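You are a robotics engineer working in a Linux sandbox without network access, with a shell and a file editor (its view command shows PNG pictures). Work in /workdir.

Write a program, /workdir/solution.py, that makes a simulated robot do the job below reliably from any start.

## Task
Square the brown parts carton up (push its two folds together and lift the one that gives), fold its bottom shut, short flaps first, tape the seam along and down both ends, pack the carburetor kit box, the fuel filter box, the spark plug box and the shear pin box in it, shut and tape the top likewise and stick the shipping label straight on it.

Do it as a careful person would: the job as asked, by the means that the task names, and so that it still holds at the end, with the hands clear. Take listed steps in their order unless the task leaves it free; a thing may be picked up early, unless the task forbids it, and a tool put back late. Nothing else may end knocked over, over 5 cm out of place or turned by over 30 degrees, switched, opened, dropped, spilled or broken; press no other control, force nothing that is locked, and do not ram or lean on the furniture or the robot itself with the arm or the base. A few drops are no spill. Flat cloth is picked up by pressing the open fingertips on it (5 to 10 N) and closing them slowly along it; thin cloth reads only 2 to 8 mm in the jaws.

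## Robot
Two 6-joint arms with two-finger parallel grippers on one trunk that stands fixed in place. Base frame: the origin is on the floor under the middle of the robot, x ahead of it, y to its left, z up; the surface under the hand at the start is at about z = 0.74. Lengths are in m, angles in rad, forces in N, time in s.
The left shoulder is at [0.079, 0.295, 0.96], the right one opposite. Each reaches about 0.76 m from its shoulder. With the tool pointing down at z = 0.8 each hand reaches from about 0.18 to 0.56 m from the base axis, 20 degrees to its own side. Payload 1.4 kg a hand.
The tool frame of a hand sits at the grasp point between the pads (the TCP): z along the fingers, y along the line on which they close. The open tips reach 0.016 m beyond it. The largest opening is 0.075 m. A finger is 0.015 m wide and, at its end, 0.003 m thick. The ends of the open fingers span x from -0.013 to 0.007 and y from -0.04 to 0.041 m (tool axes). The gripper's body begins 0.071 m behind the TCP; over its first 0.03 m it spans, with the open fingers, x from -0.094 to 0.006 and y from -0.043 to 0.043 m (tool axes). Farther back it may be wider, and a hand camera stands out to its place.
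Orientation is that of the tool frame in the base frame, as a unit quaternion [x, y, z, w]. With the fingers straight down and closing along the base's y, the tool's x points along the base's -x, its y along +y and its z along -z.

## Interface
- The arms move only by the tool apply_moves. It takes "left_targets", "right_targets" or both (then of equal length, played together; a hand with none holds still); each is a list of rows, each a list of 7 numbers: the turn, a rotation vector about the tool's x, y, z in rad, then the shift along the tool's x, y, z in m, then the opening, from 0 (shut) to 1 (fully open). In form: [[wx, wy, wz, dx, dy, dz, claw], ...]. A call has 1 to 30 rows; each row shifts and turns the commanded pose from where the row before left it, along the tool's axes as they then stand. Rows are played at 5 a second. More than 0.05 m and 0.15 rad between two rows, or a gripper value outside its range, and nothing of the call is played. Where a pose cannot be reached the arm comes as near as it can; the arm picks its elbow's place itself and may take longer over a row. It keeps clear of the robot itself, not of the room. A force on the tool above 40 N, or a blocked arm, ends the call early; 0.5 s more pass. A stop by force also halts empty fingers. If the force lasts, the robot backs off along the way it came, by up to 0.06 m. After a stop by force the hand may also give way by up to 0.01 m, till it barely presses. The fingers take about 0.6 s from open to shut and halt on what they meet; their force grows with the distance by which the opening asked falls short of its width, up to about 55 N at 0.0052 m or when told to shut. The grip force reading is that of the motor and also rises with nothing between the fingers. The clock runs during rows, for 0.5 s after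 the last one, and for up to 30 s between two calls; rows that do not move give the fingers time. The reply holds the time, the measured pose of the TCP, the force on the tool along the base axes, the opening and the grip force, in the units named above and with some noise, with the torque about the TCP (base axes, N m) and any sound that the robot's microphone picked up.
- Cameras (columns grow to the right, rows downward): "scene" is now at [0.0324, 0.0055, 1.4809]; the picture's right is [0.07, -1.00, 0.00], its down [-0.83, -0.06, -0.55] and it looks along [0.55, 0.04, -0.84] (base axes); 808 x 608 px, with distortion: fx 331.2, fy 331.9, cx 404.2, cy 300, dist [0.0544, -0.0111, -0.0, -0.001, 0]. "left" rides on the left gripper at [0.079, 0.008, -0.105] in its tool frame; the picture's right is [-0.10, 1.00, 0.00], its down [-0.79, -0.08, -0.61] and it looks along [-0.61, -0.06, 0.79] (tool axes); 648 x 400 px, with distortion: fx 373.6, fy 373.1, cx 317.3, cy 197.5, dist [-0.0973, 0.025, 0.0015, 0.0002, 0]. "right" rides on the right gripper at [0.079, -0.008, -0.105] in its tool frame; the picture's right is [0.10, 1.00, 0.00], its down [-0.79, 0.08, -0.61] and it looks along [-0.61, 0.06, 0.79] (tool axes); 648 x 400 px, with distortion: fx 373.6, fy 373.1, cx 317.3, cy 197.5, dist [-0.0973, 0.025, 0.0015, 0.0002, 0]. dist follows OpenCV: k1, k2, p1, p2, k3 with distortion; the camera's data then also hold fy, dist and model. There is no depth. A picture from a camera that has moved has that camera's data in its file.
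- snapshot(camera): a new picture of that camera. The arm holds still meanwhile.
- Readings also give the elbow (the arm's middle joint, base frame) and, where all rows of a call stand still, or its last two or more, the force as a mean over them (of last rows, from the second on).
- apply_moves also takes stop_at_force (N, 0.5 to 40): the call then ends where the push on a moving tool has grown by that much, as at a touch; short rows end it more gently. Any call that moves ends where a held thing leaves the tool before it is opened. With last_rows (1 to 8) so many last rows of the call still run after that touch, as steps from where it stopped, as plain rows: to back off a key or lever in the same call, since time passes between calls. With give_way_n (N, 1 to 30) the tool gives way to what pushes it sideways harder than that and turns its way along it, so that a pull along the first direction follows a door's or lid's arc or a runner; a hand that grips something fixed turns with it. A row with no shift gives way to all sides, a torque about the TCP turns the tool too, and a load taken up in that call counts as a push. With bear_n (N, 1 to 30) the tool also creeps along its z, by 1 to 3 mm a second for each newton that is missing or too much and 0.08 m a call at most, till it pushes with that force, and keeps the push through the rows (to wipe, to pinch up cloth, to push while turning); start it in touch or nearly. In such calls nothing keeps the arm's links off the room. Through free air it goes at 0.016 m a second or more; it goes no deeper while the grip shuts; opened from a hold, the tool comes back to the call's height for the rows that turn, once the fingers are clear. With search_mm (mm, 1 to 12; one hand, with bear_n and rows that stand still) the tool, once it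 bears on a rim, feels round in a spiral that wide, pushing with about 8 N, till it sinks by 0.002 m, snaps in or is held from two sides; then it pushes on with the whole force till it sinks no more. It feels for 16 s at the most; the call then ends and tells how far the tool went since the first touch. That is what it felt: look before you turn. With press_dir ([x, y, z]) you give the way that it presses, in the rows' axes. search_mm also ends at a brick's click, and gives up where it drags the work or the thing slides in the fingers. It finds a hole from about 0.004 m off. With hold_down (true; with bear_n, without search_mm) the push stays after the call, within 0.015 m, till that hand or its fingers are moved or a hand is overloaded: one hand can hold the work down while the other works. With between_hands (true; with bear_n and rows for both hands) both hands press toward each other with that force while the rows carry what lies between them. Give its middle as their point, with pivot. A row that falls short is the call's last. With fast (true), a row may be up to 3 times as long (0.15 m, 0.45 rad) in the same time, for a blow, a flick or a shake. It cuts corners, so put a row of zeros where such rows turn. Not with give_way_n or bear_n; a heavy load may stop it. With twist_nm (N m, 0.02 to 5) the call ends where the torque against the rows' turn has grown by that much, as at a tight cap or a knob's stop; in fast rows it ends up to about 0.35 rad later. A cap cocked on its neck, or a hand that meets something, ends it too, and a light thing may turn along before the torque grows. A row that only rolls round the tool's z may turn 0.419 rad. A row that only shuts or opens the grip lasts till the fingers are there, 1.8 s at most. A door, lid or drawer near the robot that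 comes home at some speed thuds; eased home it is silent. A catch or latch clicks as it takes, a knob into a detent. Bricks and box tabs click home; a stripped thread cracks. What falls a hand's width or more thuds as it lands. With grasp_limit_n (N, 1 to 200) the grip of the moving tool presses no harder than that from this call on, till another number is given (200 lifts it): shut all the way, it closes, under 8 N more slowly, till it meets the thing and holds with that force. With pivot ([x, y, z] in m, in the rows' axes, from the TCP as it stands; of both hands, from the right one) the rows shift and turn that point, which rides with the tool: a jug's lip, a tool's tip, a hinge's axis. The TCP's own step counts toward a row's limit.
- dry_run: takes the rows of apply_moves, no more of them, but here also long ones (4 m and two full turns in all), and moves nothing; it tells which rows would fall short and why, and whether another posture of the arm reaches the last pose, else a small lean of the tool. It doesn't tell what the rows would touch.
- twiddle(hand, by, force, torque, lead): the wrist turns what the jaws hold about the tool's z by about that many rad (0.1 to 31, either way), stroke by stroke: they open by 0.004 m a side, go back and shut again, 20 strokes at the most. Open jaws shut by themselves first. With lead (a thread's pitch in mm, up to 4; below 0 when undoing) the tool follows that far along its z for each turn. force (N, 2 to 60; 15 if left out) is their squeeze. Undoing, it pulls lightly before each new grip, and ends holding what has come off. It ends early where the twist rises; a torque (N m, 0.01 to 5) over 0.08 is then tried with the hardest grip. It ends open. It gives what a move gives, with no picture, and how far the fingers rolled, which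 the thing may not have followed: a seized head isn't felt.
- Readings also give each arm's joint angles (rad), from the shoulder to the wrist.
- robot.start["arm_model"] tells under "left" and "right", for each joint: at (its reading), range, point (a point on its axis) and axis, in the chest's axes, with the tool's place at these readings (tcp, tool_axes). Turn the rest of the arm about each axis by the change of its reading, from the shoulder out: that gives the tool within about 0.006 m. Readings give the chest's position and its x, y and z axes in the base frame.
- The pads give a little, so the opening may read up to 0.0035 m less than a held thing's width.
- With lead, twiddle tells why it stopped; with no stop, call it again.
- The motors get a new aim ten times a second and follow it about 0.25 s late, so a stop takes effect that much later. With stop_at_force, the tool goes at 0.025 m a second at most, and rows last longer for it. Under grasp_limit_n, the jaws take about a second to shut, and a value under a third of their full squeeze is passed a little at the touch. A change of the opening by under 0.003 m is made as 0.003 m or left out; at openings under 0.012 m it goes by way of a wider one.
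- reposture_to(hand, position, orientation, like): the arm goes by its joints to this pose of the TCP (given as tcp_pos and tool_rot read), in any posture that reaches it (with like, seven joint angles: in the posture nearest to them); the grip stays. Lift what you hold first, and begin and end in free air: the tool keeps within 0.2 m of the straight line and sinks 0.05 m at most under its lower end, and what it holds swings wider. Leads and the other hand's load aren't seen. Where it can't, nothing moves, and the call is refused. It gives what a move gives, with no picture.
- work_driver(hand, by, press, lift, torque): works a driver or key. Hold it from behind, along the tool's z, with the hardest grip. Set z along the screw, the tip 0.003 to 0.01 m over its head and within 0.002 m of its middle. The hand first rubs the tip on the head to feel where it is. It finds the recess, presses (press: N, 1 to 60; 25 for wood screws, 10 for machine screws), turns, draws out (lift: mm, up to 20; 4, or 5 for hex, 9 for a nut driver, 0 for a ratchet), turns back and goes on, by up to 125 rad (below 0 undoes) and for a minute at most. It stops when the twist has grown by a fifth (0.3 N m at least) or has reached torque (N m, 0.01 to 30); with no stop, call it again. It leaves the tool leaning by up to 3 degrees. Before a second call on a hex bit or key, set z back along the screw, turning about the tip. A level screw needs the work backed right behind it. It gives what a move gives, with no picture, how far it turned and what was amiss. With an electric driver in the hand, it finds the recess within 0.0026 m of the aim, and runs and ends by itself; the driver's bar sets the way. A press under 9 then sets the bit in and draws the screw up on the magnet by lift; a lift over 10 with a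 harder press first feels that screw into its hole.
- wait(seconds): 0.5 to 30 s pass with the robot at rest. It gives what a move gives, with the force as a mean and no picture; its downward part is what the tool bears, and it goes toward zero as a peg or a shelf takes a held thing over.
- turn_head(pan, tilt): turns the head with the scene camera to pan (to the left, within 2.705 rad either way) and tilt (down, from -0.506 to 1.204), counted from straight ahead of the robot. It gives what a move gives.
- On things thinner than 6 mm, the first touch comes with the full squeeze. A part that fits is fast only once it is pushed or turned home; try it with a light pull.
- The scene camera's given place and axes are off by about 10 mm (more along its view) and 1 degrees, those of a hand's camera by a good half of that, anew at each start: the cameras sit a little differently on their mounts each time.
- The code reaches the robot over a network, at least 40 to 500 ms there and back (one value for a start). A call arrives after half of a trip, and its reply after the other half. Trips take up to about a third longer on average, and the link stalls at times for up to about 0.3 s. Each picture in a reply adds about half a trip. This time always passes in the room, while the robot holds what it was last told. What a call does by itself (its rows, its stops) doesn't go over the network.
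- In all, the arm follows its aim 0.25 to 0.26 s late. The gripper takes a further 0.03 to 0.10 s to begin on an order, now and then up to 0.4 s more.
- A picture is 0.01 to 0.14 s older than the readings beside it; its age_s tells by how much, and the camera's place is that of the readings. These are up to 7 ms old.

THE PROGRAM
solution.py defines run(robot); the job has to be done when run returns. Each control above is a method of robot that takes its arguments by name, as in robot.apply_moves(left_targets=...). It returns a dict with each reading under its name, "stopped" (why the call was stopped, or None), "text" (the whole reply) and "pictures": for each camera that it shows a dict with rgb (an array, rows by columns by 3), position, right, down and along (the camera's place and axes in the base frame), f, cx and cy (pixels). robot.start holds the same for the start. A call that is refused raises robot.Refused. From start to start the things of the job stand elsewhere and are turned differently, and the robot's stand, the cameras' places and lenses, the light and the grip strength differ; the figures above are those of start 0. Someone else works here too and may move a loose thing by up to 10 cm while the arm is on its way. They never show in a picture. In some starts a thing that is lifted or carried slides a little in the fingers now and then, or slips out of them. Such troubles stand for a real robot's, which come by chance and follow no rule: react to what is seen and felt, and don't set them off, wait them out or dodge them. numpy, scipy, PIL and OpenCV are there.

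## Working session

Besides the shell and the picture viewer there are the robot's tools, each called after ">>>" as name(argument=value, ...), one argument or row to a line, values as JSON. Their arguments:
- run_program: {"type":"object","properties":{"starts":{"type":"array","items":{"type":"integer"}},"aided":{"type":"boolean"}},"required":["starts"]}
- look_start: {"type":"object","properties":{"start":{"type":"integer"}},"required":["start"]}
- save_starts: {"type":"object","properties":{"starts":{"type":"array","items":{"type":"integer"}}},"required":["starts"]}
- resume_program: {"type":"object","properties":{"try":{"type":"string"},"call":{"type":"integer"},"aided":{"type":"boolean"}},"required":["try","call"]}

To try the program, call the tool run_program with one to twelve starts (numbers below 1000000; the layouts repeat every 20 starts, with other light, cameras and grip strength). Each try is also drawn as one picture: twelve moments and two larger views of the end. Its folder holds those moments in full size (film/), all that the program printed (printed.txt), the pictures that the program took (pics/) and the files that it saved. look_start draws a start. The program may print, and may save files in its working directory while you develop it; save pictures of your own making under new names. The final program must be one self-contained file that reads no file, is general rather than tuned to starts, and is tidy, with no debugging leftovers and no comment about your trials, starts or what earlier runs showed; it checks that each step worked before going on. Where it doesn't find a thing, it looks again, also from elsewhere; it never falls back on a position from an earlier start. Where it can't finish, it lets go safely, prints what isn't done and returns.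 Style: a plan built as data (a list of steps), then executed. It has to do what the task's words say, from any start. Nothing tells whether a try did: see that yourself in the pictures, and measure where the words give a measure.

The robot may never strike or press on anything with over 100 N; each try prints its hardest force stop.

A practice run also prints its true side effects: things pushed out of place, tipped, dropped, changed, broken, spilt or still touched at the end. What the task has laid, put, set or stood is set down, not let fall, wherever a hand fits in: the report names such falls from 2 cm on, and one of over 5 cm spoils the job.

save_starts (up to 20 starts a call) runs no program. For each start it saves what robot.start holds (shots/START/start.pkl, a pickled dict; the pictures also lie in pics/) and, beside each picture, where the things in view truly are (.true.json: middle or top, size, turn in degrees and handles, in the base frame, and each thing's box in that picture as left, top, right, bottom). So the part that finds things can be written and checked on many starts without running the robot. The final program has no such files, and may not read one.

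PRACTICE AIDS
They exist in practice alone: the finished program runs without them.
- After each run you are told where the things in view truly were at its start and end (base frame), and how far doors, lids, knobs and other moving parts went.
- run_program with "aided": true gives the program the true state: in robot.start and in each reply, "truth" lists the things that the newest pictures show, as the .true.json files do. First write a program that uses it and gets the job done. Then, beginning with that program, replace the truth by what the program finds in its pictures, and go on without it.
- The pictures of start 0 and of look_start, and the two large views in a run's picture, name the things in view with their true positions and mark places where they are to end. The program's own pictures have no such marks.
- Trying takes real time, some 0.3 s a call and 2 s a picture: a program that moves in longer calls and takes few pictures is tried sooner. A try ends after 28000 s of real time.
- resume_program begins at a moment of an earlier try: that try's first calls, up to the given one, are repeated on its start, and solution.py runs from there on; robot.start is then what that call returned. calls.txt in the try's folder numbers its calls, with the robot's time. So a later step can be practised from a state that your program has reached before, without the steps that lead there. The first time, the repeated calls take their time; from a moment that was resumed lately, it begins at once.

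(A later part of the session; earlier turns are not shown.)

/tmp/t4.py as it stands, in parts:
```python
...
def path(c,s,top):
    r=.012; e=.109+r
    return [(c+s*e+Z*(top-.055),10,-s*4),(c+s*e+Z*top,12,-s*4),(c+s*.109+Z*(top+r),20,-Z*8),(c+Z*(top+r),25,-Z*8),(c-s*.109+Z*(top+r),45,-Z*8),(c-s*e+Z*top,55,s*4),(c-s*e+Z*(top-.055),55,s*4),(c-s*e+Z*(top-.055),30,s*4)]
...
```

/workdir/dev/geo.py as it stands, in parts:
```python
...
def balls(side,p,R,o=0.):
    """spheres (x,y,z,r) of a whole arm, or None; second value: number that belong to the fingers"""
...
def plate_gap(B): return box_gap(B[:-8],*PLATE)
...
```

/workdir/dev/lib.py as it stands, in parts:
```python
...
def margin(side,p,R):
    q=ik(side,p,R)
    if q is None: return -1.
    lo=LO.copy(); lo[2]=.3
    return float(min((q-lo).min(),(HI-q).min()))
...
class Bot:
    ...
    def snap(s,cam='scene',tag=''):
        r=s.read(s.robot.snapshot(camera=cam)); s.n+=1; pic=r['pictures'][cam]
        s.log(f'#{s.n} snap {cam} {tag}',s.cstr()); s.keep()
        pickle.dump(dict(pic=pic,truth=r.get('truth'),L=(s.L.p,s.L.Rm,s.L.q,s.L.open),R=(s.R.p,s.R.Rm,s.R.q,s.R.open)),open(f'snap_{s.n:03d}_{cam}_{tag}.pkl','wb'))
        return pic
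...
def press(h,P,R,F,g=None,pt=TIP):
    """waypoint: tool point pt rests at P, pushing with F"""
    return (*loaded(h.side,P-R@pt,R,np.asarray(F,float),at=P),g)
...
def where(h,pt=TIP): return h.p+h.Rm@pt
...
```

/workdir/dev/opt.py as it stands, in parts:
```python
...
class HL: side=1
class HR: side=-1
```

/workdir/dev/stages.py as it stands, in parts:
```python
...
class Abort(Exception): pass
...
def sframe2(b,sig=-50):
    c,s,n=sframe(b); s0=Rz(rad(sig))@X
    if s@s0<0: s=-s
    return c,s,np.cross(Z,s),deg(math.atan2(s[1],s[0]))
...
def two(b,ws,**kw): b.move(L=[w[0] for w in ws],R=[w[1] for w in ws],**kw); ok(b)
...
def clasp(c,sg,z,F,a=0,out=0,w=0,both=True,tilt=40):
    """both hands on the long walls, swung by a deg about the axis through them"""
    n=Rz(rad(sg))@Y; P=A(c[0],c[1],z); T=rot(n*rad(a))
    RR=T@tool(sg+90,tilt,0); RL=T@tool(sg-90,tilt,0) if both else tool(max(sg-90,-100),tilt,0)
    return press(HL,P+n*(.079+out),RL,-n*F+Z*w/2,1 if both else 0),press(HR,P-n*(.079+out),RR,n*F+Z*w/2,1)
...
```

```bash
cd /workdir; cat dev/geo.py dev/opt.py; cat dev/lg dev/see dev/last; cat dev/mont.py
```

```text
import sys; sys.path.insert(0,'/workdir/dev')
from lib import *
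def _line(a,b,r,n): return [(*(A(*a)+(A(*b)-A(*a))*k/max(1,n-1)),r) for k in range(n)]
def hand_balls(o):
    B=[]
    for s in (-1,1):
        for z in (.0145,.008,0,-.01,-.02,-.032,-.045,-.056):
            th=.003+(.016-z)*.33; r=min(th,.024)/2
            x0=np.interp(-z,[-.016,.02,.035,.045,.06],[-.005,-.04,-.06,-.094,-.094])
            n=max(2,int((.006-x0)/max(.006,r*1.5)))
            B+=_line((x0+r,s*(o/2+r),z),(.006-r,s*(o/2+r),z),r,n)
    nf=len(B)
    for y in (-.03,0,.03): B+=_line((-.08,y,-.085),(-.008,y,-.085),.016,4)
    B+=_line((-.044,0,-.11),(-.044,0,-.166),.031,3)
    B+=_line((.01,0,-.105),(.07,0,-.125),.009,4)+[(.088,0,-.12,.018)]
    return np.array(B),nf
_H={}
def balls(side,p,R,o=0.):
    """spheres (x,y,z,r) of a whole arm, or None; second value: number that belong to the fingers"""
    q=ik(side,p,R)
    if q is None: return None,0
    key=round(o,3)
    if key not in _H: _H[key]=hand_balls(o)
    H,nf=_H[key]; _,_,P,Ax=fk(side,q)
    B=[np.c_[p+H[:,:3]@R.T,H[:,3]]]
    up=side*Ax[4]; f=unit(P[4]-P[3])
    B.append(np.array(_line(P[4]-up*.0,P[4]+up*.055,.032,3)+_line(P[3],P[4]+up*.04,.032,3)))
    n=np.cross(Ax[2],unit(P[3]-P[2]))
    B.append(np.array(_line(P[3],P[2]-n*.055,.036,8)+_line(P[2],P[1],.042,7)+[(*P[0]-Z*.06,.05)]))
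    return np.vstack(B),nf
def gap(Ba,Bb): return float((np.linalg.norm(Ba[:,None,:3]-Bb[None,:,:3],axis=2)-Ba[:,None,3]-Bb[None,:,3]).min())
def box_gap(B,c,Rm,half):
    d=np.abs((B[:,:3]-c)@Rm)-half
    return float((np.linalg.norm(np.maximum(d,0),axis=1)+np.minimum(d.max(1),0)-B[:,3]).min())
PLATE=(A(0,0,.835),np.eye(3),A(.16,.44,.015))
def plate_gap(B): return box_gap(B[:-8],*PLATE)
def mast_gap(B): return float((np.hypot(B[:,0]+.04,B[:,1])-B[:,3]).min()-.04)
def carton(c,C,al=2,flaps={}):
    """boards as name:(centre,R,half). C columns: b (toward top), a (left), up; c = middle of the front wall's outer face"""
    t=.0037; al=rad(al); u=A(0,-math.cos(al),math.sin(al)); out={}
    p0=A(0,.105,t); p1=A(0,-.105,t); p2=p1+.15*u; p3=p0+.15*u
    for n,(a,b,h) in dict(front=(p0,p1,.053),right=(p1,p2,.049),back=(p2,p3,.053),left=(p3,p0,.049)).items():
        d=unit(b-a); nrm=np.cross(d,X)*-1; m=(a+b)/2; l=np.linalg.norm(b-a)/2
        out[n]=(m+nrm*t/2,np.c_[X,d,np.cross(X,d)],A(h,l,t/2))
        for e,s in (('b',-1),('t',1)):
            f=rad(flaps.get(n[0]+e,0)); v=s*X*math.cos(f)-nrm*math.sin(f); w=nrm*math.cos(f)+s*X*math.sin(f)
            out[n[0]+e]=(m+s*X*h+v*.0375+w*t/2,np.c_[v,d,np.cross(v,d)],A(.0375,l-.003,t/2))
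    return {k:(c+C@m,C@Rm,h) for k,(m,Rm,h) in out.items()}
def check(Lp=None,Rp=None,things={},oL=0,oR=0,show=.012):
    out=[];Bs={}
    for n,side,w,o in (('L',1,Lp,oL),('R',-1,Rp,oR)):
        if w is None: continue
        B,nf=balls(side,w[0],w[1],o)
        if B is None: out.append(n+' UNREACH'); continue
        Bs[n]=B
        s=f'{n} m{margin(side,w[0],w[1]):.2f} pl{plate_gap(B)*1e3:.0f} tb{((B[nf:,2]-B[nf:,3]).min()-.74)*1e3:.0f}'
        if mast_gap(B)<.06: s+=f' mast{mast_gap(B)*1e3:.0f}'
        for k,bx in things.items():
            g,gf=box_gap(B[nf:],*bx),box_gap(B[:nf],*bx)
            if g<show: s+=f' {k}:{g*1e3:.0f}'
            if gf<show/3: s+=f' {k}(f):{gf*1e3:.0f}'
        out.append(s)
    if len(Bs)==2: out.append(f"LR{gap(Bs['L'],Bs['R'])*1e3:.0f}")
    return ' | '.join(out)
def draw(Lp=None,Rp=None,things={},oL=0,oR=0,views=((180,89),(200,25),(-90,10)),size=330,span=.8,mid=(.35,0,.88)):
    ims=[]
    for az,el in views:
        e=A(math.cos(rad(az))*math.cos(rad(el)),math.sin(rad(az))*math.cos(rad(el)),math.sin(rad(el))); r=unit(np.cross(Z,e)); u=np.cross(e,r); k=size/span
        px=lambda P:np.c_[size/2+k*((P-mid)@r),size/2-k*((P-mid)@u)].astype(np.int32)
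        items=[]
        for side,w,o,col in ((1,Lp,oL,(90,140,255)),(-1,Rp,oR,(255,120,100))):
            if w is None: continue
            B,nf=balls(side,w[0],w[1],o)
            if B is not None: items+=[(b[:3]@e,'c',b,col) for b in B]
        for n,(c,Rm,h) in {**things,'plate':PLATE}.items():
            for ax in range(3):
                i,j=(ax+1)%3,(ax+2)%3; s=np.sign(Rm[:,ax]@e)
                P=np.array([c+Rm[:,ax]*h[ax]*s+Rm[:,i]*h[i]*a+Rm[:,j]*h[j]*b for a,b in((-1,-1),(1,-1),(1,1),(-1,1))])
                sh=.6+.4*abs(Rm[:,ax]@unit(A(.3,.5,.8))); col=(120,120,120) if n=='plate' else (220,170,100)
                items.append((P.mean(0)@e-(1 if n=='plate' and el>30 else 0),'p',P,tuple(int(x*sh) for x in col)))
        im=np.full((size,size,3),245,np.uint8)
        cv2.polylines(im,[px(np.array([[.2,-.5,.74],[.7,-.5,.74],[.7,.5,.74],[.2,.5,.74]]))],True,(150,150,150))
        for _,t,g,col in sorted(items,key=lambda x:x[0]):
            if t=='c': c=tuple(px(g[None,:3])[0].tolist()); cv2.circle(im,c,max(1,int(g[3]*k)),col,-1); cv2.circle(im,c,max(1,int(g[3]*k)),tuple(int(x*.7) for x in col),1)
            else: cv2.fillPoly(im,[px(g)],col); cv2.polylines(im,[px(g)],True,(60,40,0))
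        ims.append(im)
    return np.hstack(ims)
def sheet(rows,f='/workdir/pics/a.png',cols=1):
    while len(rows)%cols: rows=rows+[rows[0]*0]
    cv2.imwrite(f,np.vstack([np.hstack(rows[i:i+cols]) for i in range(0,len(rows),cols)])[...,::-1])
ROLLER=A(.231,-.032,0)
def gun_grip(tau,u=None):
    """tool pose in the gun's frame"""
    t=rad(tau); R=frame(A(math.sin(t),0,-math.cos(t)),-X)
    u=np.interp(tau,[0,15,30,45],[-.003,.015,.032,.042]) if u is None else u
    return A(u,0,-.022)-R[:,2]*.016+(A(math.tan(t)*.0,0,0)),R
def gun_frame(sig,gam):
    g=rad(gam); f=Rz(rad(sig))@X; u=f*math.sin(g)-Z*math.cos(g); v=f*math.cos(g)+Z*math.sin(g)
    return np.c_[u,v,np.cross(u,v)]
def gun_tool(P,G,grip): return P+G@(grip[0]-ROLLER),G@grip[1]
def gun_grip2(tau,u=.05):
    t=rad(tau); R=frame(A(math.sin(t),0,-math.cos(t)),X)
    return A(u,0,-.022)-R[:,2]*.016,R
GCOM=A(.11,.01,0); GW=4.5
def gun_wp(P,G,grip,F=(0,0,0),w=GW):
    p,R=gun_tool(P,G,grip); com=P+G@(GCOM-ROLLER)
    return (*loaded(-1,p,R,np.asarray(F,float)+Z*w,at=P,M=np.cross(com-P,Z*w)),0)
def gun_now(h,grip):
    G=h.Rm@grip[1].T; return h.p-G@(grip[0]-ROLLER),G

T=.0037
def back_frame_tool(H,B,beta,s=.095,d=.032):
    """tool pinching the back bottom flap. H: bottom end of hinge p3; B: columns b,a,n of the back wall; s: distance from p3"""
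    be=rad(beta); z=B[:,0]*math.cos(be)-B[:,2]*math.sin(be); R=frame(z,-B[:,1])
    return H-B[:,1]*s-z*(.075-d+.016),R
def held(H,B,al,beta):
    """boards of the carton whose back wall is at H,B"""
    a=rad(al); p3=A(-.053,.105-.15*math.cos(a),T+.15*math.sin(a))
    return carton(H-B@p3,B,al,{'bb':-beta})
def corners(boards):
    return np.array([c+Rm@(h*A(i,j,0)) for c,Rm,h in boards.values() for i in(-1,1) for j in(-1,1)])
def twist(u,be,push=0.):
    I=lambda a,b:a+(b-a)*u
    B0=Rz(rad(I(5,50)))@rot(Y*rad(90-I(82,56)))@rot(X*rad(-I(12,16))); H=A(I(.33,.45),I(-.06,-.01),I(.96,1.09)+.4*u*(1-u))
    B=B0@rot(X*rad(176*u)); RL=aim(I(-62,-68),I(46,66),-Z+.01*X)@Rz(rad(-45))
    return at(H+B0@A(.035,.105,.005-push),RL,0),(*back_frame_tool(H,B,be),0),H,B,B0
def slerp(Ra,Rb,t): return Ra@rot(rotvec(Ra.T@Rb)*t)
def stand_pose(c,sig,z=.74):
    """H,B of the back wall for a tube standing bottom up at c with seam heading sig"""
    a=Rz(rad(sig))@X; B=np.c_[-Z,a,np.cross(-Z,a)]
    return A(c[0],c[1],z+.181)+B[:,2]*.075+a*.105,B
def gun_balls(P,G):
    B=_line((-.05,0,0),(.05,0,0),.016,6)+[(.1244+.03*math.cos(a),.024+.03*math.sin(a),0,.028) for a in np.arange(0,6.2,.7)]+_line((.17,-.02,0),(.215,-.025,0),.022,3)
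    B=np.array(B); return np.c_[P+(B[:,:3]-ROLLER)@G.T,B[:,3]]
def tcheck(P,G,g,Lp=None,things={},oL=0,F=(0,0,0)):
    Rp=gun_tool(P,G,g); s=check(Lp,Rp,things,oL,.022)+f' ld{margin(-1,*gun_wp(P,G,g,F)[:2]):.2f}'
    if Lp is not None: s+=f' Lgun{gap(balls(1,Lp[0],Lp[1],oL)[0],gun_balls(P,G))*1e3:.0f}'
    return s
from geo import *
from scipy.optimize import minimize
def standing(c,sig,up='b',flaps={},z0=.74):
    """boards of a square carton standing at c; flaps: near/far (short), back/front (long) angles of the upper flaps"""
    s=Rz(rad(sig))@X; n=np.cross(Z,s); zc=z0+(.128 if up=='b' else .0567)
    C=np.c_[-Z,s,-n]; fl={'rb':flaps.get('near',0),'lb':flaps.get('far',0),'bb':flaps.get('back',0),'fb':flaps.get('front',0)}
    bd=carton(A(c[0],c[1],zc)+n*(.075+T),C,90,fl)
    if up!='b': bd={k:v for k,v in bd.items() if k[-1]!='t' or k in('front','left','right')}
    return bd,A(c[0],c[1],zc),s,n
def soft(s,k=6): s=np.array(s); m=s.min(); return -m+np.log(np.exp(-k*(s-m)).sum())/k
def solve(f,v0,bounds,it=40):
    lo,hi=np.array(bounds,float).T
    r=minimize(lambda w:soft(f(lo+(hi-lo)*w)),(np.array(v0)-lo)/(hi-lo),bounds=[(0,1)]*len(lo),method='L-BFGS-B',options=dict(maxiter=it,eps=1e-3))
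    return lo+(hi-lo)*r.x,-r.fun
def tool(h,t,r):
    """heading, tilt, roll (0: camera below/behind)"""
    return Rz(rad(h))@rot(Y*rad(-t))@DOWN@Rz(rad(r))
class HL: side=1
class HR: side=-1
#!/bin/bash
# lg [n] : compact tail of the last log (state string only when it changes)
D=$(/workdir/dev/last); grep -v felt $D/log.txt | python3 -c "
import sys
last=None;out=[]
for l in sys.stdin:
    l=l.rstrip()
    if l.startswith('    ') and out: out[-1]+=' >'+l.strip(); continue
    a,_,c=l.rpartition('|') if '|' in l else (l,'','')
    if ' snap ' in l and not c: i=l.find('C['); a,c=(l[:i],l[i:]) if i>0 else (l,'')
    c=c.strip(); out.append(' '.join(a.split())+(' | '+c if c and c!=last else '')); last=c or last
print('\n'.join(x[:${2:-210}] for x in out[-${1:-30}:]))"
#!/bin/bash
# see [loglines] [cols] [scale] : tail of the last log, montage of the pictures taken after the resume
D=$(/workdir/dev/last); grep -v felt $D/log.txt | cut -c1-190 | tail -${1:-20}
N=$(grep -c ' snap ' $D/log.txt); [ -n "$4" ] && N=$4
python3 /workdir/dev/mont.py /workdir/pics/a.png ${2:-4} ${3:-0.5} - $(ls $D/pics/*.png | sort -V | tail -$N)
#!/bin/bash
ls -d /workdir/runs/*/ | sort -V | tail -${1:-1} | head -1 | sed 's:/$::'
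#!/usr/bin/env python3
"""mont.py out cols scale [crop x0,y0,x1,y1|-] files...  (png or snap pkl)"""
import sys,pickle,os
from PIL import Image,ImageDraw
out,cols,sc,crop=sys.argv[1],int(sys.argv[2]),float(sys.argv[3]),sys.argv[4]
ims=[]
for f in sys.argv[5:]:
    im=Image.fromarray(pickle.load(open(f,'rb'))['pic']['rgb']) if f.endswith('.pkl') else Image.open(f).convert('RGB')
    if crop!='-': im=im.crop(tuple(map(int,crop.split(','))))
    im=im.resize((int(im.width*sc),int(im.height*sc)),Image.LANCZOS); d=ImageDraw.Draw(im); t=os.path.basename(f).replace('snap_','')[:-4]; d.rectangle((0,0,6*len(t)+4,12),fill='black'); d.text((2,0),t,fill='yellow'); ims.append(im)
w=max(i.width for i in ims);h=max(i.height for i in ims)
W=Image.new('RGB',(w*min(cols,len(ims)),h*((len(ims)+cols-1)//cols)))
for k,i in enumerate(ims): W.paste(i,(k%cols*w,k//cols*h))
W.save(out)
```

View /workdir/start0/pics/000_scene.png

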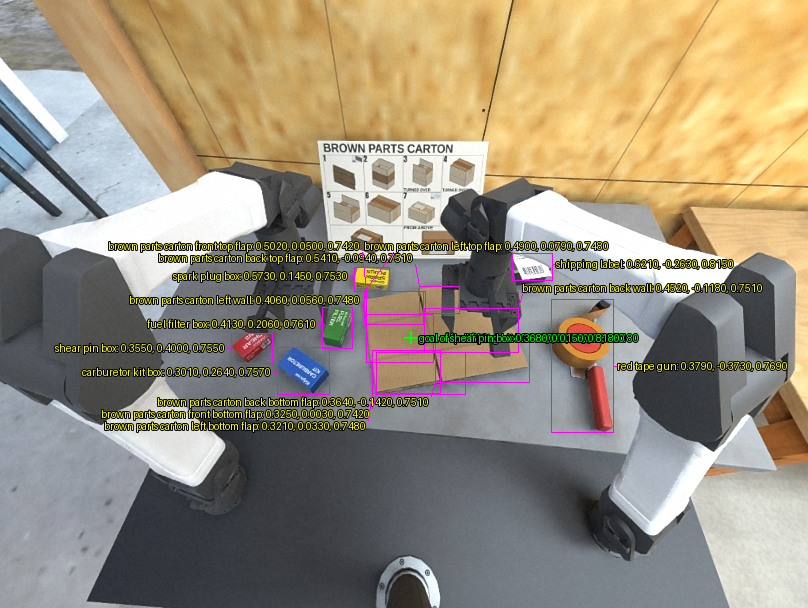

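```bash
cd /workdir; dev/lg 22 200; cat runs/057_start8/calls.txt | tail -22 | cut -c1-100; cat > /tmp/f.py <<'E'
import sys; sys.path.insert(0,'/workdir/dev')
from stages import *
# flat-face family
for cx,cy,sg in ((.40,0,0),(.45,0,0),(.42,-.02,-15),(.42,-.02,-30)):
  n=Rz(rad(sg))@Y; s=Rz(rad(sg))@X
  for z in (.85,.93):
    row=[]
    for a in (-30,-15,0,30,60,75,90,105):
        ms=[]
        for side in (1,-1):
            R0=Rz(rad(sg))@rot(Y*rad(-a))@rot(X*rad(-19*side))@DOWN
            P=A(cx,cy,z)+n*side*.079
            pt=A(-.02,-side*(.0375+.011),-.01)
            p=P-R0@pt; B,nf=balls(side,p,R0,.075)
            ms.append('--' if B is None else f"{margin(side,p,R0):.1f}/{min(plate_gap(B),(B[:,2]-B[:,3]).min()-.74)*1e3:.0f}")
        row.append(f'{a}:'+','.join(ms))
    print(cx,sg,z,' '.join(row))
E
python3 /tmp/f.py
```

```text
#5 free L 457,73,884 e0,-5,5 F-3,0,0 o0 R 341,-116,879 e2,1,1 F3,2,-1 o75 | C[443,41,869]y151t90 bbf90 fbf90 lbf90 rbf90 rw87
#6 snap scene
#7 near L 460,78,885 e0,-5,6 F-6,0,0 o0 R 331,-116,879 e1,0,4 F0,-1,3 o75 | C[446,43,869]y151t90 bbf90 fbf90 lbf90 rbf90 rw87
#8 squeeze L 457,55,882 e43,29,-4 F11,8,2 o0 R 338,-91,872 e-20,-41,-36 F-11,-14,2 o75 | C[458,37,870]y144t90 bbf90 fbf90 lbf90 rbf90 rw87
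#9 lift L 462,54,947 e47,29,-11 F12,6,-1 o0 R 335,-90,933 e-28,-36,-50 F-9,-8,-4 o75 | C[454,43,930]y146t92 bbf90 fbf90 lbf90 rbf90 rw87
#10 snap scene | C[454,43,930]y146t92 bbf90 fbf90 rbf90 rw87
#11 turn L 420,22,953 e5,-3,-6 F3,0,-1 o0 R 376,-85,957 e-1,0,1 F-8,1,-2 o75 | C[394,34,849]y-169t93 bbf90 fbf90 rbf90 rw87
#12 snap scene
#13 set L 418,21,870 e4,-5,9 F2,-1,2 o0 R 383,-84,868 e2,1,6 F-1,1,2 o75
#14 free L 459,77,863 e-1,-6,5 F-6,1,-1 o0 R 345,-125,854 e1,1,0 F2,1,-1 o75
#15 snap scene
#16 near L 459,77,866 e0,-5,4 F-4,0,0 o0 R 331,-117,861 e1,0,2 F0,0,3 o75 | C[389,35,849]y-175t93 bbf90 fbf90 rbf90 rw87
#17 squeeze L 419,23,868 e6,-3,-2 F6,-1,-2 o0 R 357,-55,890 e-2,-6,-2 F-2,-5,2 o75 | C[381,48,849]y152t93 bbf90 fbf90 rbf90 rw87
#18 lift L 416,24,911 e1,-1,-7 F-1,0,-2 o0 R 363,-53,942 e-2,-1,-3 F2,4,-1 o75 | C[380,47,849]y167t93 bbf90 fbf90 rbf90 rw87
#19 snap scene
#20 turn L 416,24,911 e2,-1,-6 F1,1,-1 o0 R 378,-86,919 e-1,-1,2 F-4,1,0 o75
#21 snap scene
#22 set L 420,21,821 e7,-5,9 F-3,1,3 o0 R 386,-85,819 e3,0,5 F0,1,2 o75
#23 free L 460,76,814 e1,-7,6 F-8,1,1 o0 R 344,-125,803 e0,1,-1 F1,1,0 o75
#24 snap scene
#25 L 506,136,976 e10,-6,4 F-2,0,-2 o0 R 302,-181,975 e3,-1,2 F2,0,0 o75
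#26 snap scene
210 325.2 s apply_moves
211 325.3 s snapshot
212 327.5 s apply_moves
213 329.7 s apply_moves
214 331.9 s apply_moves
215 332.0 s snapshot
216 335.9 s apply_moves
217 336.0 s snapshot
218 338.8 s apply_moves
219 340.8 s apply_moves
220 340.8 s snapshot
221 344.3 s apply_moves
222 346.5 s apply_moves
223 348.2 s apply_moves
224 348.3 s snapshot
225 352.1 s apply_moves
226 352.2 s snapshot
227 355.2 s apply_moves
228 357.2 s apply_moves
229 357.3 s snapshot
230 359.5 s apply_moves
231 359.6 s snapshot
0.4 0 0.85 -30:0.1/68,0.1/68 -15:0.5/62,0.5/62 0:0.9/57,0.9/57 30:0.8/51,0.8/51 60:0.4/43,0.4/43 75:0.0/11,0.0/11 90:-0.5/-16,-0.5/-16 105:-0.9/-35,-0.9/-35
0.4 0 0.93 -30:-0.1/110,-0.1/110 -15:0.2/110,0.2/110 0:0.6/110,0.6/110 30:0.9/110,0.9/110 60:0.5/96,0.5/96 75:0.3/91,0.3/91 90:-0.1/64,-0.1/64 105:-0.7/32,-0.7/32
0.45 0 0.85 -30:-0.1/68,-0.1/68 -15:0.3/62,0.3/62 0:0.7/57,0.7/57 30:1.0/51,1.0/51 60:0.6/43,0.6/43 75:0.2/11,0.2/11 90:-0.3/-16,-0.3/-16 105:-0.7/-35,-0.7/-35
0.45 0 0.93 -30:--,-- -15:0.1/110,0.1/110 0:0.5/110,0.5/110 30:1.1/110,1.1/110 60:0.7/110,0.7/110 75:0.5/91,0.5/91 90:0.0/64,0.0/64 105:-0.5/45,-0.5/45
0.42 -15 0.85 -30:--,0.4/68 -15:0.1/62,0.7/62 0:0.6/57,1.0/57 30:1.1/51,0.7/51 60:0.7/43,0.4/43 75:0.2/11,0.0/11 90:-0.3/-16,-0.6/-16 105:-0.7/-35,-1.0/-35
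0.42 -15 0.93 -30:--,0.1/110 -15:-0.2/110,0.4/110 0:0.3/110,0.7/110 30:1.1/110,0.8/110 60:0.7/110,0.5/79 75:0.6/91,0.3/91 90:0.1/64,-0.1/64 105:-0.4/45,-0.7/20
0.42 -30 0.85 -30:--,0.7/68 -15:--,0.9/62 0:0.2/57,0.9/57 30:1.1/51,0.6/46 60:0.9/43,0.4/43 75:0.4/11,0.3/11 90:-0.1/-16,-0.5/-16 105:-0.5/-35,-1.1/-35
0.42 -30 0.93 -30:--,0.4/110 -15:--,0.6/110 0:--,0.8/110 30:0.9/110,0.8/101 60:1.0/110,0.5/55 75:0.7/91,0.4/64 90:0.2/64,-0.1/64 105:-0.3/45,-0.9/2
```

```bash
cd /workdir; cat >> dev/stages.py <<'E'
def rel(b,sg):
    n=Rz(rad(sg))@Y; s=Rz(rad(sg))@X; d=tip(b.L)-tip(b.R); return A(d@s,d@n,d[2])
def quarter2(b,c,sg,z0,zm,z1,F=5,a0=-42,a1=48):
    s=Rz(rad(sg))@X; cor=np.zeros(3)
    def G(z,F,a,out=0,w=0):
        l,r=clasp(c,sg,z,F,a,out,w,False); return (l[0]-cor/2,l[1],l[2]),(r[0]+cor/2,r[1],r[2])
    def fix():
        d=rel(b,sg); cor[:]+=.6*(s*d[0]+Z*d[2]); b.log('    rel',(d*1e3).round(),(cor*1e3).round())
    two(b,[G(z0,0,a,.03) for a in (0,a0)],tag='near')
    two(b,[G(z0,0,a0,.005),G(z0,F,a0)],step=.012,tag='squeeze'); fix()
    two(b,[G((z0+zm)/2,F,a0,0,1),G(zm,F,a0+12,0,1)],step=.012,tag='lift'); fix(); b.snap('scene')
    for a in np.linspace(a0+12,a1,7)[1:]:
        two(b,[G(zm,F,a,0,1)],step=.012,turn=.1,tag='turn'); fix()
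        if rel(b,sg)[1]<.14: raise Abort()
    b.snap('scene')
    two(b,[G(z1+.02,F,a1,0,1),G(z1-.008,F,a1)],step=.01,tag='set')
    two(b,[G(z1-.004,0,a1,.03)],step=.012,tag='free'); b.snap('scene')
E
cat > solution.py <<'E'
import sys; sys.path.insert(0,'/workdir/dev')
from stages import *
def run(robot):
    b=Bot(robot); L,R=b.L,b.R
    try:
        b.snap('scene'); c,s,n,sg=sframe2(b,-30)
        quarter2(b,c,sg,.866,.935,.849)
        quarter2(b,c,sg,.849,.895,.80)
        two(b,[clasp(c,sg,.88,0,30,.05,0,False),clasp(c,sg,.96,0,0,.10,0,False)]); b.snap('scene')
    except Abort: b.snap('scene')
E
```

```text
(no output)
```

>>> resume_program(
  try="057_start8",
  call=211,
  aided=true,
)

```text
start 8: the program ran to its end; ended at 334 s after 8 calls; force stops 0; side effects: parcel is still touched; picture: runs/058_start8/film.png
truly, at the start (base frame, m): brown parts carton middle [0.43, 0.015, 0.742], turned -90.0 degrees; carburetor kit box middle [0.516, 0.378, 0.757], turned -5.0 degrees; brown parts carton inside top [0.383, 0.015, 0.818], turned -90.0 degrees; fuel filter box middle [0.53, 0.284, 0.761], turned -42.0 degrees; spark plug box middle [0.313, 0.286, 0.753], turned 172.0 degrees; shear pin box middle [0.327, 0.404, 0.755], turned -26.0 degrees; shipping label middle [0.6, -0.305, 0.815], turned -90.0 degrees; brown parts carton back bottom flap middle [0.339, -0.135, 0.751], turned to 0.0 degrees (shut 90.0, open 0.0); brown parts carton front bottom flap middle [0.339, 0.015, 0.742], turned to 0.0 degrees (shut 90.0, open 0.0); brown parts carton left bottom flap middle [0.343, 0.045, 0.748], turned to 0.0 degrees (shut 90.0, open 0.0); brown parts carton back wall middle [0.43, -0.135, 0.751], turned to 178.0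 degrees (shut 90.0, open 0.0); brown parts carton left wall middle [0.43, 0.045, 0.748], turned to 2.0 degrees (shut 90.0, open 0.0); brown parts carton left top flap middle [0.517, 0.045, 0.748], turned to 0.0 degrees (shut 90.0, open 0.0); brown parts carton back top flap middle [0.521, -0.135, 0.751], turned to 0.0 degrees (shut 90.0, open 0.0); brown parts carton front top flap middle [0.521, 0.015, 0.742], turned to 0.0 degrees (shut 90.0, open 0.0)
truly, at the end (base frame, m): brown parts carton middle [0.403, 0.047, 0.902], turned 133.0 degrees; carburetor kit box middle [0.516, 0.378, 0.757], turned -5.0 degrees; brown parts carton inside top [0.368, -0.03, 0.931], turned 133.0 degrees; fuel filter box middle [0.53, 0.284, 0.761], turned -42.0 degrees; spark plug box middle [0.313, 0.286, 0.753], turned 172.0 degrees; shear pin box middle [0.327, 0.404, 0.755], turned -26.0 degrees; shipping label middle [0.6, -0.305, 0.815], turned -90.0 degrees; brown parts carton front bottom flap middle [0.4, -0.008, 0.936], turned to 90.3 degrees (shut 90.0, open 0.0); brown parts carton back bottom flap middle [0.339, -0.056, 0.938], turned to 90.2 degrees (shut 90.0, open 0.0); brown parts carton left bottom flap middle [0.4, -0.062, 0.883], turned to 90.0 degrees (shut 90.0, open 0.0); brown parts carton right bottom flap middle [0.335, 0.002, 0.986], turned to 90.0 degrees (shut 90.0, open 0.0); brown parts carton back wall middle [0.285, -0.051, 0.902], turned to 92.5 degrees (shut 90.0, open 0.0); brown parts carton front top flap middle [0.359, 0.1, 0.842], turned to 1.0 degrees (shut 90.0, open 0.0); brown parts carton right wall middle [0.295, 0.05, 0.982], turned to 87.5 degrees (shut 90.0, open 0.0); brown parts carton left wall middle [0.393, -0.053, 0.822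], turned to 87.5 degrees (shut 90.0, open 0.0); brown parts carton right top flap middle [0.254, 0.1, 0.924], turned to 0.8 degrees (shut 90.0, open 0.0)
truly, parts that move: brown parts carton back bottom flap turns from 90 (shut) to 0 (open) degrees: 0 at the start, 0 to 90.2 on the way, 90.2 at the end; brown parts carton front bottom flap turns from 90 (shut) to 0 (open) degrees: 0 at the start, 0 to 90.3 on the way, 90.3 at the end; brown parts carton left bottom flap turns from 90 (shut) to 0 (open) degrees: 0 at the start, 0 to 90 on the way, 90 at the end; brown parts carton back wall turns from 90 (shut) to 0 (open) degrees: 178 at the start, 92.5 to 178 on the way, 92.5 at the end; brown parts carton left wall turns from 90 (shut) to 0 (open) degrees: 2 at the start, 2 to 87.5 on the way, 87.5 at the end; brown parts carton left top flap turns from 90 (shut) to 0 (open) degrees: 0 at the start, 0 to 0 on the way, 0 at the end; brown parts carton back top flap turns from 90 (shut) to 0 (open) degrees: 0 at the start, -1.5 to 0.7 on the way, -0.8 at the end; brown parts carton front top flap turns from 90 (shut) to 0 (open) degrees: 0 at the start, 0 to 2.8 on the way, 1 at the end
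```

```bash
cd /workdir; dev/lg 34 170; dev/see 0 3 0.6 >/dev/null
```

```text
resumed /workdir/runs/057_start8/state.pkl 325.2 325.3 0.0005
#1 snap scene | C[443,41,869]y151t90 bbf90 fbf90 lbf90 rbf90 rw87
#2 near L 459,76,883 e0,-5,5 F-5,1,0 o0 R 340,-125,879 e2,0,4 F0,0,3 o75
#3 squeeze L 458,55,880 e32,21,-3 F0,7,-2 o0 R 347,-101,871 e-14,-29,-24 F-8,-11,2 o75 | C[454,39,869]y144t90 bbf90 fbf90 lbf90 rbf90 rw87 >rel [ 18. 171.   6.] [ 9. -5. 
#4 lift L 460,57,943 e38,21,-10 F2,6,-4 o0 R 344,-100,932 e-26,-23,-40 F-9,-7,-4 o75 | C[445,46,928]y146t90 bbf90 fbf90 lbf90 rbf90 rw87 >rel [ 25. 174.  11.] [ 22. -12. 
#5 snap scene | C[445,46,928]y146t90 bbf90 fbf90 rbf90 rw87
#6 turn L 442,51,945 e26,11,-4 F8,1,1 o0 R 363,-99,954 e-20,-15,-22 F-6,-5,-3 o75 | C[414,65,901]y143t92 bbf90 fbf90 rbf90 rw88 >rel [ -2. 148.  -8.] [ 21. -12.   5.]
#7 turn L 428,41,948 e11,2,-4 F0,-1,-1 o0 R 379,-93,966 e-8,-6,-5 F-3,-2,-1 o75 | C[406,52,902]y135t92 bbf90 fbf90 rbf90 rw88 >rel [-19. 119. -18.] [11. -6. -6.]
#8 snap scene | C[404,48,902]y134t92 bbf90 fbf90 rbf90 rw88
```

```bash
cd /workdir; D=$(dev/last); python3 dev/mont.py pics/a.png 3 1.3 230,150,600,450 $(ls $D/snap*.pkl)
```

```text
(no output)
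```

View /workdir/pics/a.png

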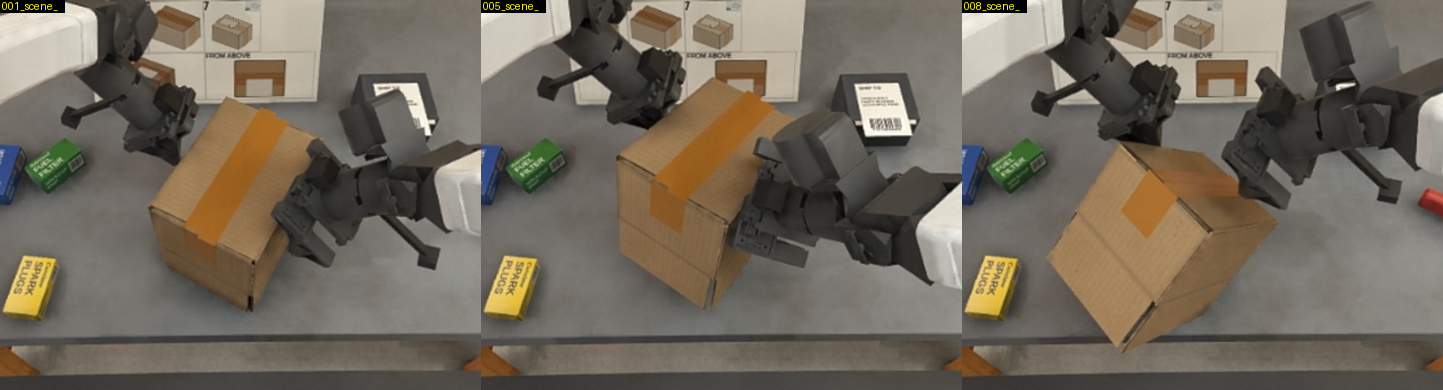

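```bash
cd /workdir; cat >> dev/stages.py <<'E'
def palms(c,sg,z,F,a=0,out=0,w=0,inc=18):
    """outer finger faces flat on the long walls; a: pitch of the tools from straight down"""
    n=Rz(rad(sg))@Y; P=A(c[0],c[1],z); ws=[]
    for h in (HL,HR):
        R0=Rz(rad(sg))@rot(Y*rad(-a))@rot(X*rad(-inc*h.side))@DOWN
        ws.append(press(h,P+n*h.side*(.079+out),R0,-n*h.side*F+Z*w/2,1,A(-.022,-h.side*.052,-.02)))
    return ws
def prel(b,sg):
    n=Rz(rad(sg))@Y; s=Rz(rad(sg))@X; d=where(b.L,A(-.022,-.052,-.02))-where(b.R,A(-.022,.052,-.02))
    b.log('    rel',(A(d@s,d@n,d[2])*1e3).round(),'inc',round(deg(-b.L.Rm[:,2]@n)),round(deg(b.R.Rm[:,2]@n))); return d@n
def quarter3(b,c,sg,z0,zm,z1,F=7,a0=68,a1=-17):
    G=lambda z,F,a,out=0,w=0: palms(c,sg,z,F,a,out,w)
    two(b,[G(z0,0,a,.03) for a in (25,a0)],tag='near')
    two(b,[G(z0,0,a0,.005),G(z0,F,a0)],step=.012,tag='squeeze'); prel(b,sg); b.snap('scene')
    two(b,[G((z0+zm)/2,F,a0,0,1),G(zm,F,a0-12,0,1)],step=.012,tag='lift'); prel(b,sg)
    for a in np.linspace(a0-12,0,4)[1:]:
        two(b,[G(zm,F,a,0,1)],step=.012,turn=.1,tag='turn')
        if prel(b,sg)<.13: raise Abort()
    b.snap('scene')
    two(b,[G(z1+.02,F,a1,0,1),G(z1-.008,F,a1)],step=.01,tag='set')
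    two(b,[G(z1-.004,0,a1,.03)],step=.012,tag='free'); b.snap('scene')
E
cat > solution.py <<'E'
import sys; sys.path.insert(0,'/workdir/dev')
from stages import *
def run(robot):
    b=Bot(robot); L,R=b.L,b.R
    try:
        b.snap('scene'); c,s,n,sg=sframe2(b,-30)
        two(b,[clasp(c,sg,.96,0,0,.06,0,False)])
        G=lambda c,sg,z,F,out=0,w=0: palms(c,sg,z,F,30,out,w)
        two(b,[G(c,sg,.97,0,.05),G(c,sg,.865,0,.025)],tag='near')
        two(b,[G(c,sg,.865,0,.005),G(c,sg,.865,7)],step=.012,tag='squeeze'); prel(b,sg); b.snap('scene')
        c1,sg1=A(.42,0),0
        two(b,[G(c[:2]+(c1-c[:2])*k,sg+(sg1-sg)*k,.89,7,0,1) for k in (0,.5,1)]+[G(c1,sg1,.862,7)],step=.012,tag='shift'); prel(b,sg1)
        two(b,[G(c1,sg1,.865,0,.025)],step=.012,tag='free')
        quarter3(b,c1,sg1,.865,.925,.849)
        quarter3(b,c1,sg1,.86,.90,.80)
        two(b,[palms(c1,sg1,.95,0,0,.05)]); b.snap('scene')
    except Abort: b.snap('scene')
E
```

```text
(no output)
```

>>> resume_program(
  try="057_start8",
  call=211,
  aided=true,
)

```text
start 8: the program ran to its end; ended at 370 s after 31 calls; force stops 0; side effects: none; picture: runs/059_start8/film.png
truly, at the start (base frame, m): brown parts carton middle [0.43, 0.015, 0.742], turned -90.0 degrees; carburetor kit box middle [0.516, 0.378, 0.757], turned -5.0 degrees; brown parts carton inside top [0.383, 0.015, 0.818], turned -90.0 degrees; fuel filter box middle [0.53, 0.284, 0.761], turned -42.0 degrees; spark plug box middle [0.313, 0.286, 0.753], turned 172.0 degrees; shear pin box middle [0.327, 0.404, 0.755], turned -26.0 degrees; shipping label middle [0.6, -0.305, 0.815], turned -90.0 degrees; brown parts carton back bottom flap middle [0.339, -0.135, 0.751], turned to 0.0 degrees (shut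 90.0, open 0.0); brown parts carton front bottom flap middle [0.339, 0.015, 0.742], turned to 0.0 degrees (shut 90.0, open 0.0); brown parts carton left bottom flap middle [0.343, 0.045, 0.748], turned to 0.0 degrees (shut 90.0, open 0.0); brown parts carton back wall middle [0.43, -0.135, 0.751], turned to 178.0 degrees (shut 90.0, open 0.0); brown parts carton left wall middle [0.43, 0.045, 0.748], turned to 2.0 degrees (shut 90.0, open 0.0); brown parts carton left top flap middle [0.517, 0.045, 0.748], turned to 0.0 degrees (shut 90.0, open 0.0); brown parts carton back top flap middle [0.521, -0.135, 0.751], turned to 0.0 degrees (shut 90.0, open 0.0); brown parts carton front top flap middle [0.521, 0.015, 0.742], turned to 0.0 degrees (shut 90.0, open 0.0)
truly, at the end (base frame, m): brown parts carton middle [0.421, 0.073, 0.795], turned -1.0 degrees; carburetor kit box middle [0.516, 0.378, 0.757], turned -5.0 degrees; brown parts carton inside top [0.419, -0.004, 0.748], turned -1.0 degrees; fuel filter box middle [0.53, 0.284, 0.761], turned -42.0 degrees; spark plug box middle [0.313, 0.286, 0.753], turned 172.0 degrees; shear pin box middle [0.327, 0.404, 0.755], turned -26.0 degrees; shipping label middle [0.6, -0.305, 0.815], turned -90.0 degrees; brown parts carton back top flap middle [0.423, -0.08, 0.886], turned to 0.2 degrees (shut 90.0, open 0.0); brown parts carton front top flap middle [0.421, 0.072, 0.886], turned to 1.0 degrees (shut 90.0, open 0.0); brown parts carton back wall middle [0.423, -0.081, 0.795], turned to 92.6 degrees (shut 90.0, open 0.0); brown parts carton left top flap middle [0.316, -0.001, 0.882], turned to 1.1 degrees (shut 90.0, open 0.0); brown parts carton front bottom flap middle [0.42, 0.035, 0.742], turned to 90.2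 degrees (shut 90.0, open 0.0); brown parts carton right top flap middle [0.528, -0.006, 0.882], turned to 0.8 degrees (shut 90.0, open 0.0); brown parts carton back bottom flap middle [0.424, -0.042, 0.742], turned to 90.2 degrees (shut 90.0, open 0.0); brown parts carton left wall middle [0.315, -0.001, 0.795], turned to 87.4 degrees (shut 90.0, open 0.0); brown parts carton right wall middle [0.529, -0.006, 0.795], turned to 87.4 degrees (shut 90.0, open 0.0)
truly, parts that move: brown parts carton back bottom flap turns from 90 (shut) to 0 (open) degrees: 0 at the start, 0 to 90.2 on the way, 90.2 at the end; brown parts carton front bottom flap turns from 90 (shut) to 0 (open) degrees: 0 at the start, 0 to 90.3 on the way, 90.2 at the end; brown parts carton left bottom flap turns from 90 (shut) to 0 (open) degrees: 0 at the start, 0 to 90 on the way, 89.9 at the end; brown parts carton back wall turns from 90 (shut) to 0 (open) degrees: 178 at the start, 92.6 to 178 on the way, 92.6 at the end; brown parts carton left wall turns from 90 (shut) to 0 (open) degrees: 2 at the start, 2 to 87.4 on the way, 87.4 at the end; brown parts carton left top flap turns from 90 (shut) to 0 (open) degrees: 0 at the start, -0.9 to 3.1 on the way, 1.1 at the end; brown parts carton back top flap turns from 90 (shut) to 0 (open) degrees: 0 at the start, -0.3 to 0.2 on the way, 0.2 at the end; brown parts carton front top flap turns from 90 (shut) to 0 (open) degrees: 0 at the start, 0 to 1.2 on the way, 1 at the end
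```

```bash
cd /workdir; dev/lg 34 190; D=$(dev/last); python3 dev/mont.py pics/a.png 4 1 200,130,620,450 $(ls $D/snap*.pkl|tail -8)
```

```text
resumed /workdir/runs/058_start8/state.pkl 325.3 325.3 0.0
#1 snap scene | C[443,41,869]y151t90 bbf90 fbf90 lbf90 lw87 rbf90 rw87
#2 L 474,106,978 e2,-1,5 F-10,2,-3 o0 R 331,-156,967 e0,-1,-5 F0,2,-2 o75
#3 near L 478,101,831 e4,-4,7 F-2,0,2 o75 R 334,-152,830 e4,0,6 F-1,0,2 o75 | C[443,41,869]y151t90 bbf90 fbf90 lbf90 lw87 rbf90
#4 squeeze L 461,75,826 e21,17,0 F3,4,0 o74 R 349,-126,831 e-17,-27,-17 F-7,-9,1 o74 | C[445,40,869]y151t90 bbf90 fbf90 lw87 rbf90 >rel [  1. 147.  -5.] inc 19 19
#5 snap scene
#6 shift L 426,112,833 e7,18,0 F1,6,4 o74 R 424,-116,832 e5,-23,0 F1,-6,3 o74 | C[430,74,876]y179t91 bbf90 fbf90 rbf90 rw87 >rel [  2. 146.   1.] inc 20 19
#7 free L 421,142,823 e3,-6,-1 F2,-2,-1 o75 R 418,-146,822 e-1,2,-2 F3,1,-1 o75 | C[423,73,869]y179t90 bbf90 fbf90 lw87 rw87
#8 near L 447,147,836 e3,-5,5 F0,1,5 o75 R 446,-153,836 e2,-1,5 F0,0,2 o75 | C[423,73,869]y179t90 bbf90 fbf90 lbf90 lw87 rbf90
#9 squeeze L 445,113,839 e5,20,-4 F-2,8,1 o74 R 443,-119,835 e4,-26,-8 F-1,-9,2 o74 | C[426,73,872]y179t91 bbf90 fbf90 lbf90 lw87 rbf90 >rel [  2. 149.   5.] inc 19 19
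#10 snap scene
#11 lift L 440,114,889 e5,22,-14 F1,6,-5 o74 R 434,-118,885 e0,-26,-18 F-1,-6,-3 o74 | C[428,73,927]y178t91 bbf90 fbf90 lbf90 lw87 rbf90 >rel [  6. 149.   5.] inc 18 19
#12 turn L 428,112,892 e4,20,-6 F-4,7,-1 o74 R 425,-118,889 e1,-25,-10 F-6,-7,-1 o74 | C[431,73,936]y179t91 bbf90 fbf90 lbf90 lw87 rbf90 >rel [  3. 147.   4.] inc 19 19
#13 turn L 415,112,891 e3,19,-5 F-5,8,-2 o74 R 412,-118,889 e0,-25,-7 F-1,-5,-2 o74 | C[434,73,936]y179t90 bbf90 fbf90 lbf90 lw87 rbf90 >rel [  3. 147.   3.] inc 19 18
#14 turn L 401,112,896 e2,18,-3 F-5,7,-1 o74 R 398,-119,893 e-2,-24,-6 F-6,-5,0 o74 | C[436,72,935]y179t90 bbf90 fbf90 lbf90 lw87 rbf90 >rel [  3. 147.   3.] inc 19 18
#15 snap scene | C[436,72,935]y179t90 bbf90 fbf90 lw87 rw87
#16 set L 394,112,824 e4,16,4 F0,5,2 o74 R 391,-119,820 e0,-22,0 F-3,-6,2 o74 | C[442,72,854]y-169t91 bbf90 fbf90 ltf3.1 lw87 rw87
#17 free L 391,146,816 e2,-6,-2 F4,-2,0 o75 R 387,-150,814 e-2,2,-4 F2,0,-1 o75 | C[435,71,849]y-89t93 bbf90 fbf90 lw87 rw87
#18 snap scene
#19 near L 447,148,831 e3,-5,5 F1,1,3 o75 R 447,-153,831 e3,0,4 F2,-1,3 o75
#20 squeeze L 445,115,832 e6,22,-6 F-2,10,2 o74 R 443,-117,832 e4,-24,-6 F1,-9,1 o74 | C[437,75,849]y-69t92 bbf90 fbf90 lw87 rw87 >rel [  2. 149.   0.] inc 19 20
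#21 snap scene
#22 lift L 436,116,861 e1,24,-17 F-1,8,-5 o74 R 438,-118,864 e2,-26,-14 F-1,-6,-6 o74 | C[433,74,880]y-2t90 bbf90 fbf90 lw87 rw87 >rel [ -0. 149.  -3.] inc 18 19
#23 turn L 427,113,866 e2,21,-7 F-4,8,-2 o74 R 428,-117,868 e3,-25,-6 F-3,-7,0 o74 | C[432,74,891]y-3t91 bbf90 fbf90 lw87 rw87 >rel [ -0. 147.  -1.] inc 19 19
#24 turn L 413,114,864 e1,20,-8 F-5,8,-1 o74 R 414,-117,866 e2,-24,-6 F-4,-7,-1 o74 | C[429,73,889]y-2t90 bbf90 fbf90 lw87 rw87 >rel [ -0. 147.  -2.] inc 19 19
#25 turn L 398,113,870 e-2,18,-4 F-8,7,0 o74 R 401,-118,870 e2,-23,-4 F-6,-7,-2 o74 | C[423,73,892]y-2t91 bbf90 fbf90 lw87 rw87 >rel [ -3. 147.   1.] inc 19 18
#26 snap scene | C[424,73,891]y-2t91 bbf90 fbf90 lbf90 lw87 rbf90
#27 set L 391,113,774 e0,17,2 F-8,8,2 o74 R 390,-118,774 e-1,-22,3 F-9,-9,4 o74 | C[421,74,795]y-2t90 bbf90 fbf90 lbf90 lw87 rbf90 rw87
#28 free L 390,145,769 e2,-7,1 F3,-2,-1 o75 R 388,-150,767 e0,2,-2 F5,2,-2 o75 | C[421,73,795]y-1t90 bbf90 fbf90 lbf90 lw87 rbf90 rw87
#29 snap scene | C[421,73,795]y-1t90 bbf90 fbf90 lw87 rbf90 rw87
#30 L 401,165,912 e3,-7,-3 F5,-2,0 o75 R 397,-171,910 e-1,1,-5 F1,0,-2 o75 | C[421,73,795]y-1t90 bbf90 fbf90 lw87 rw87
#31 snap scene
```

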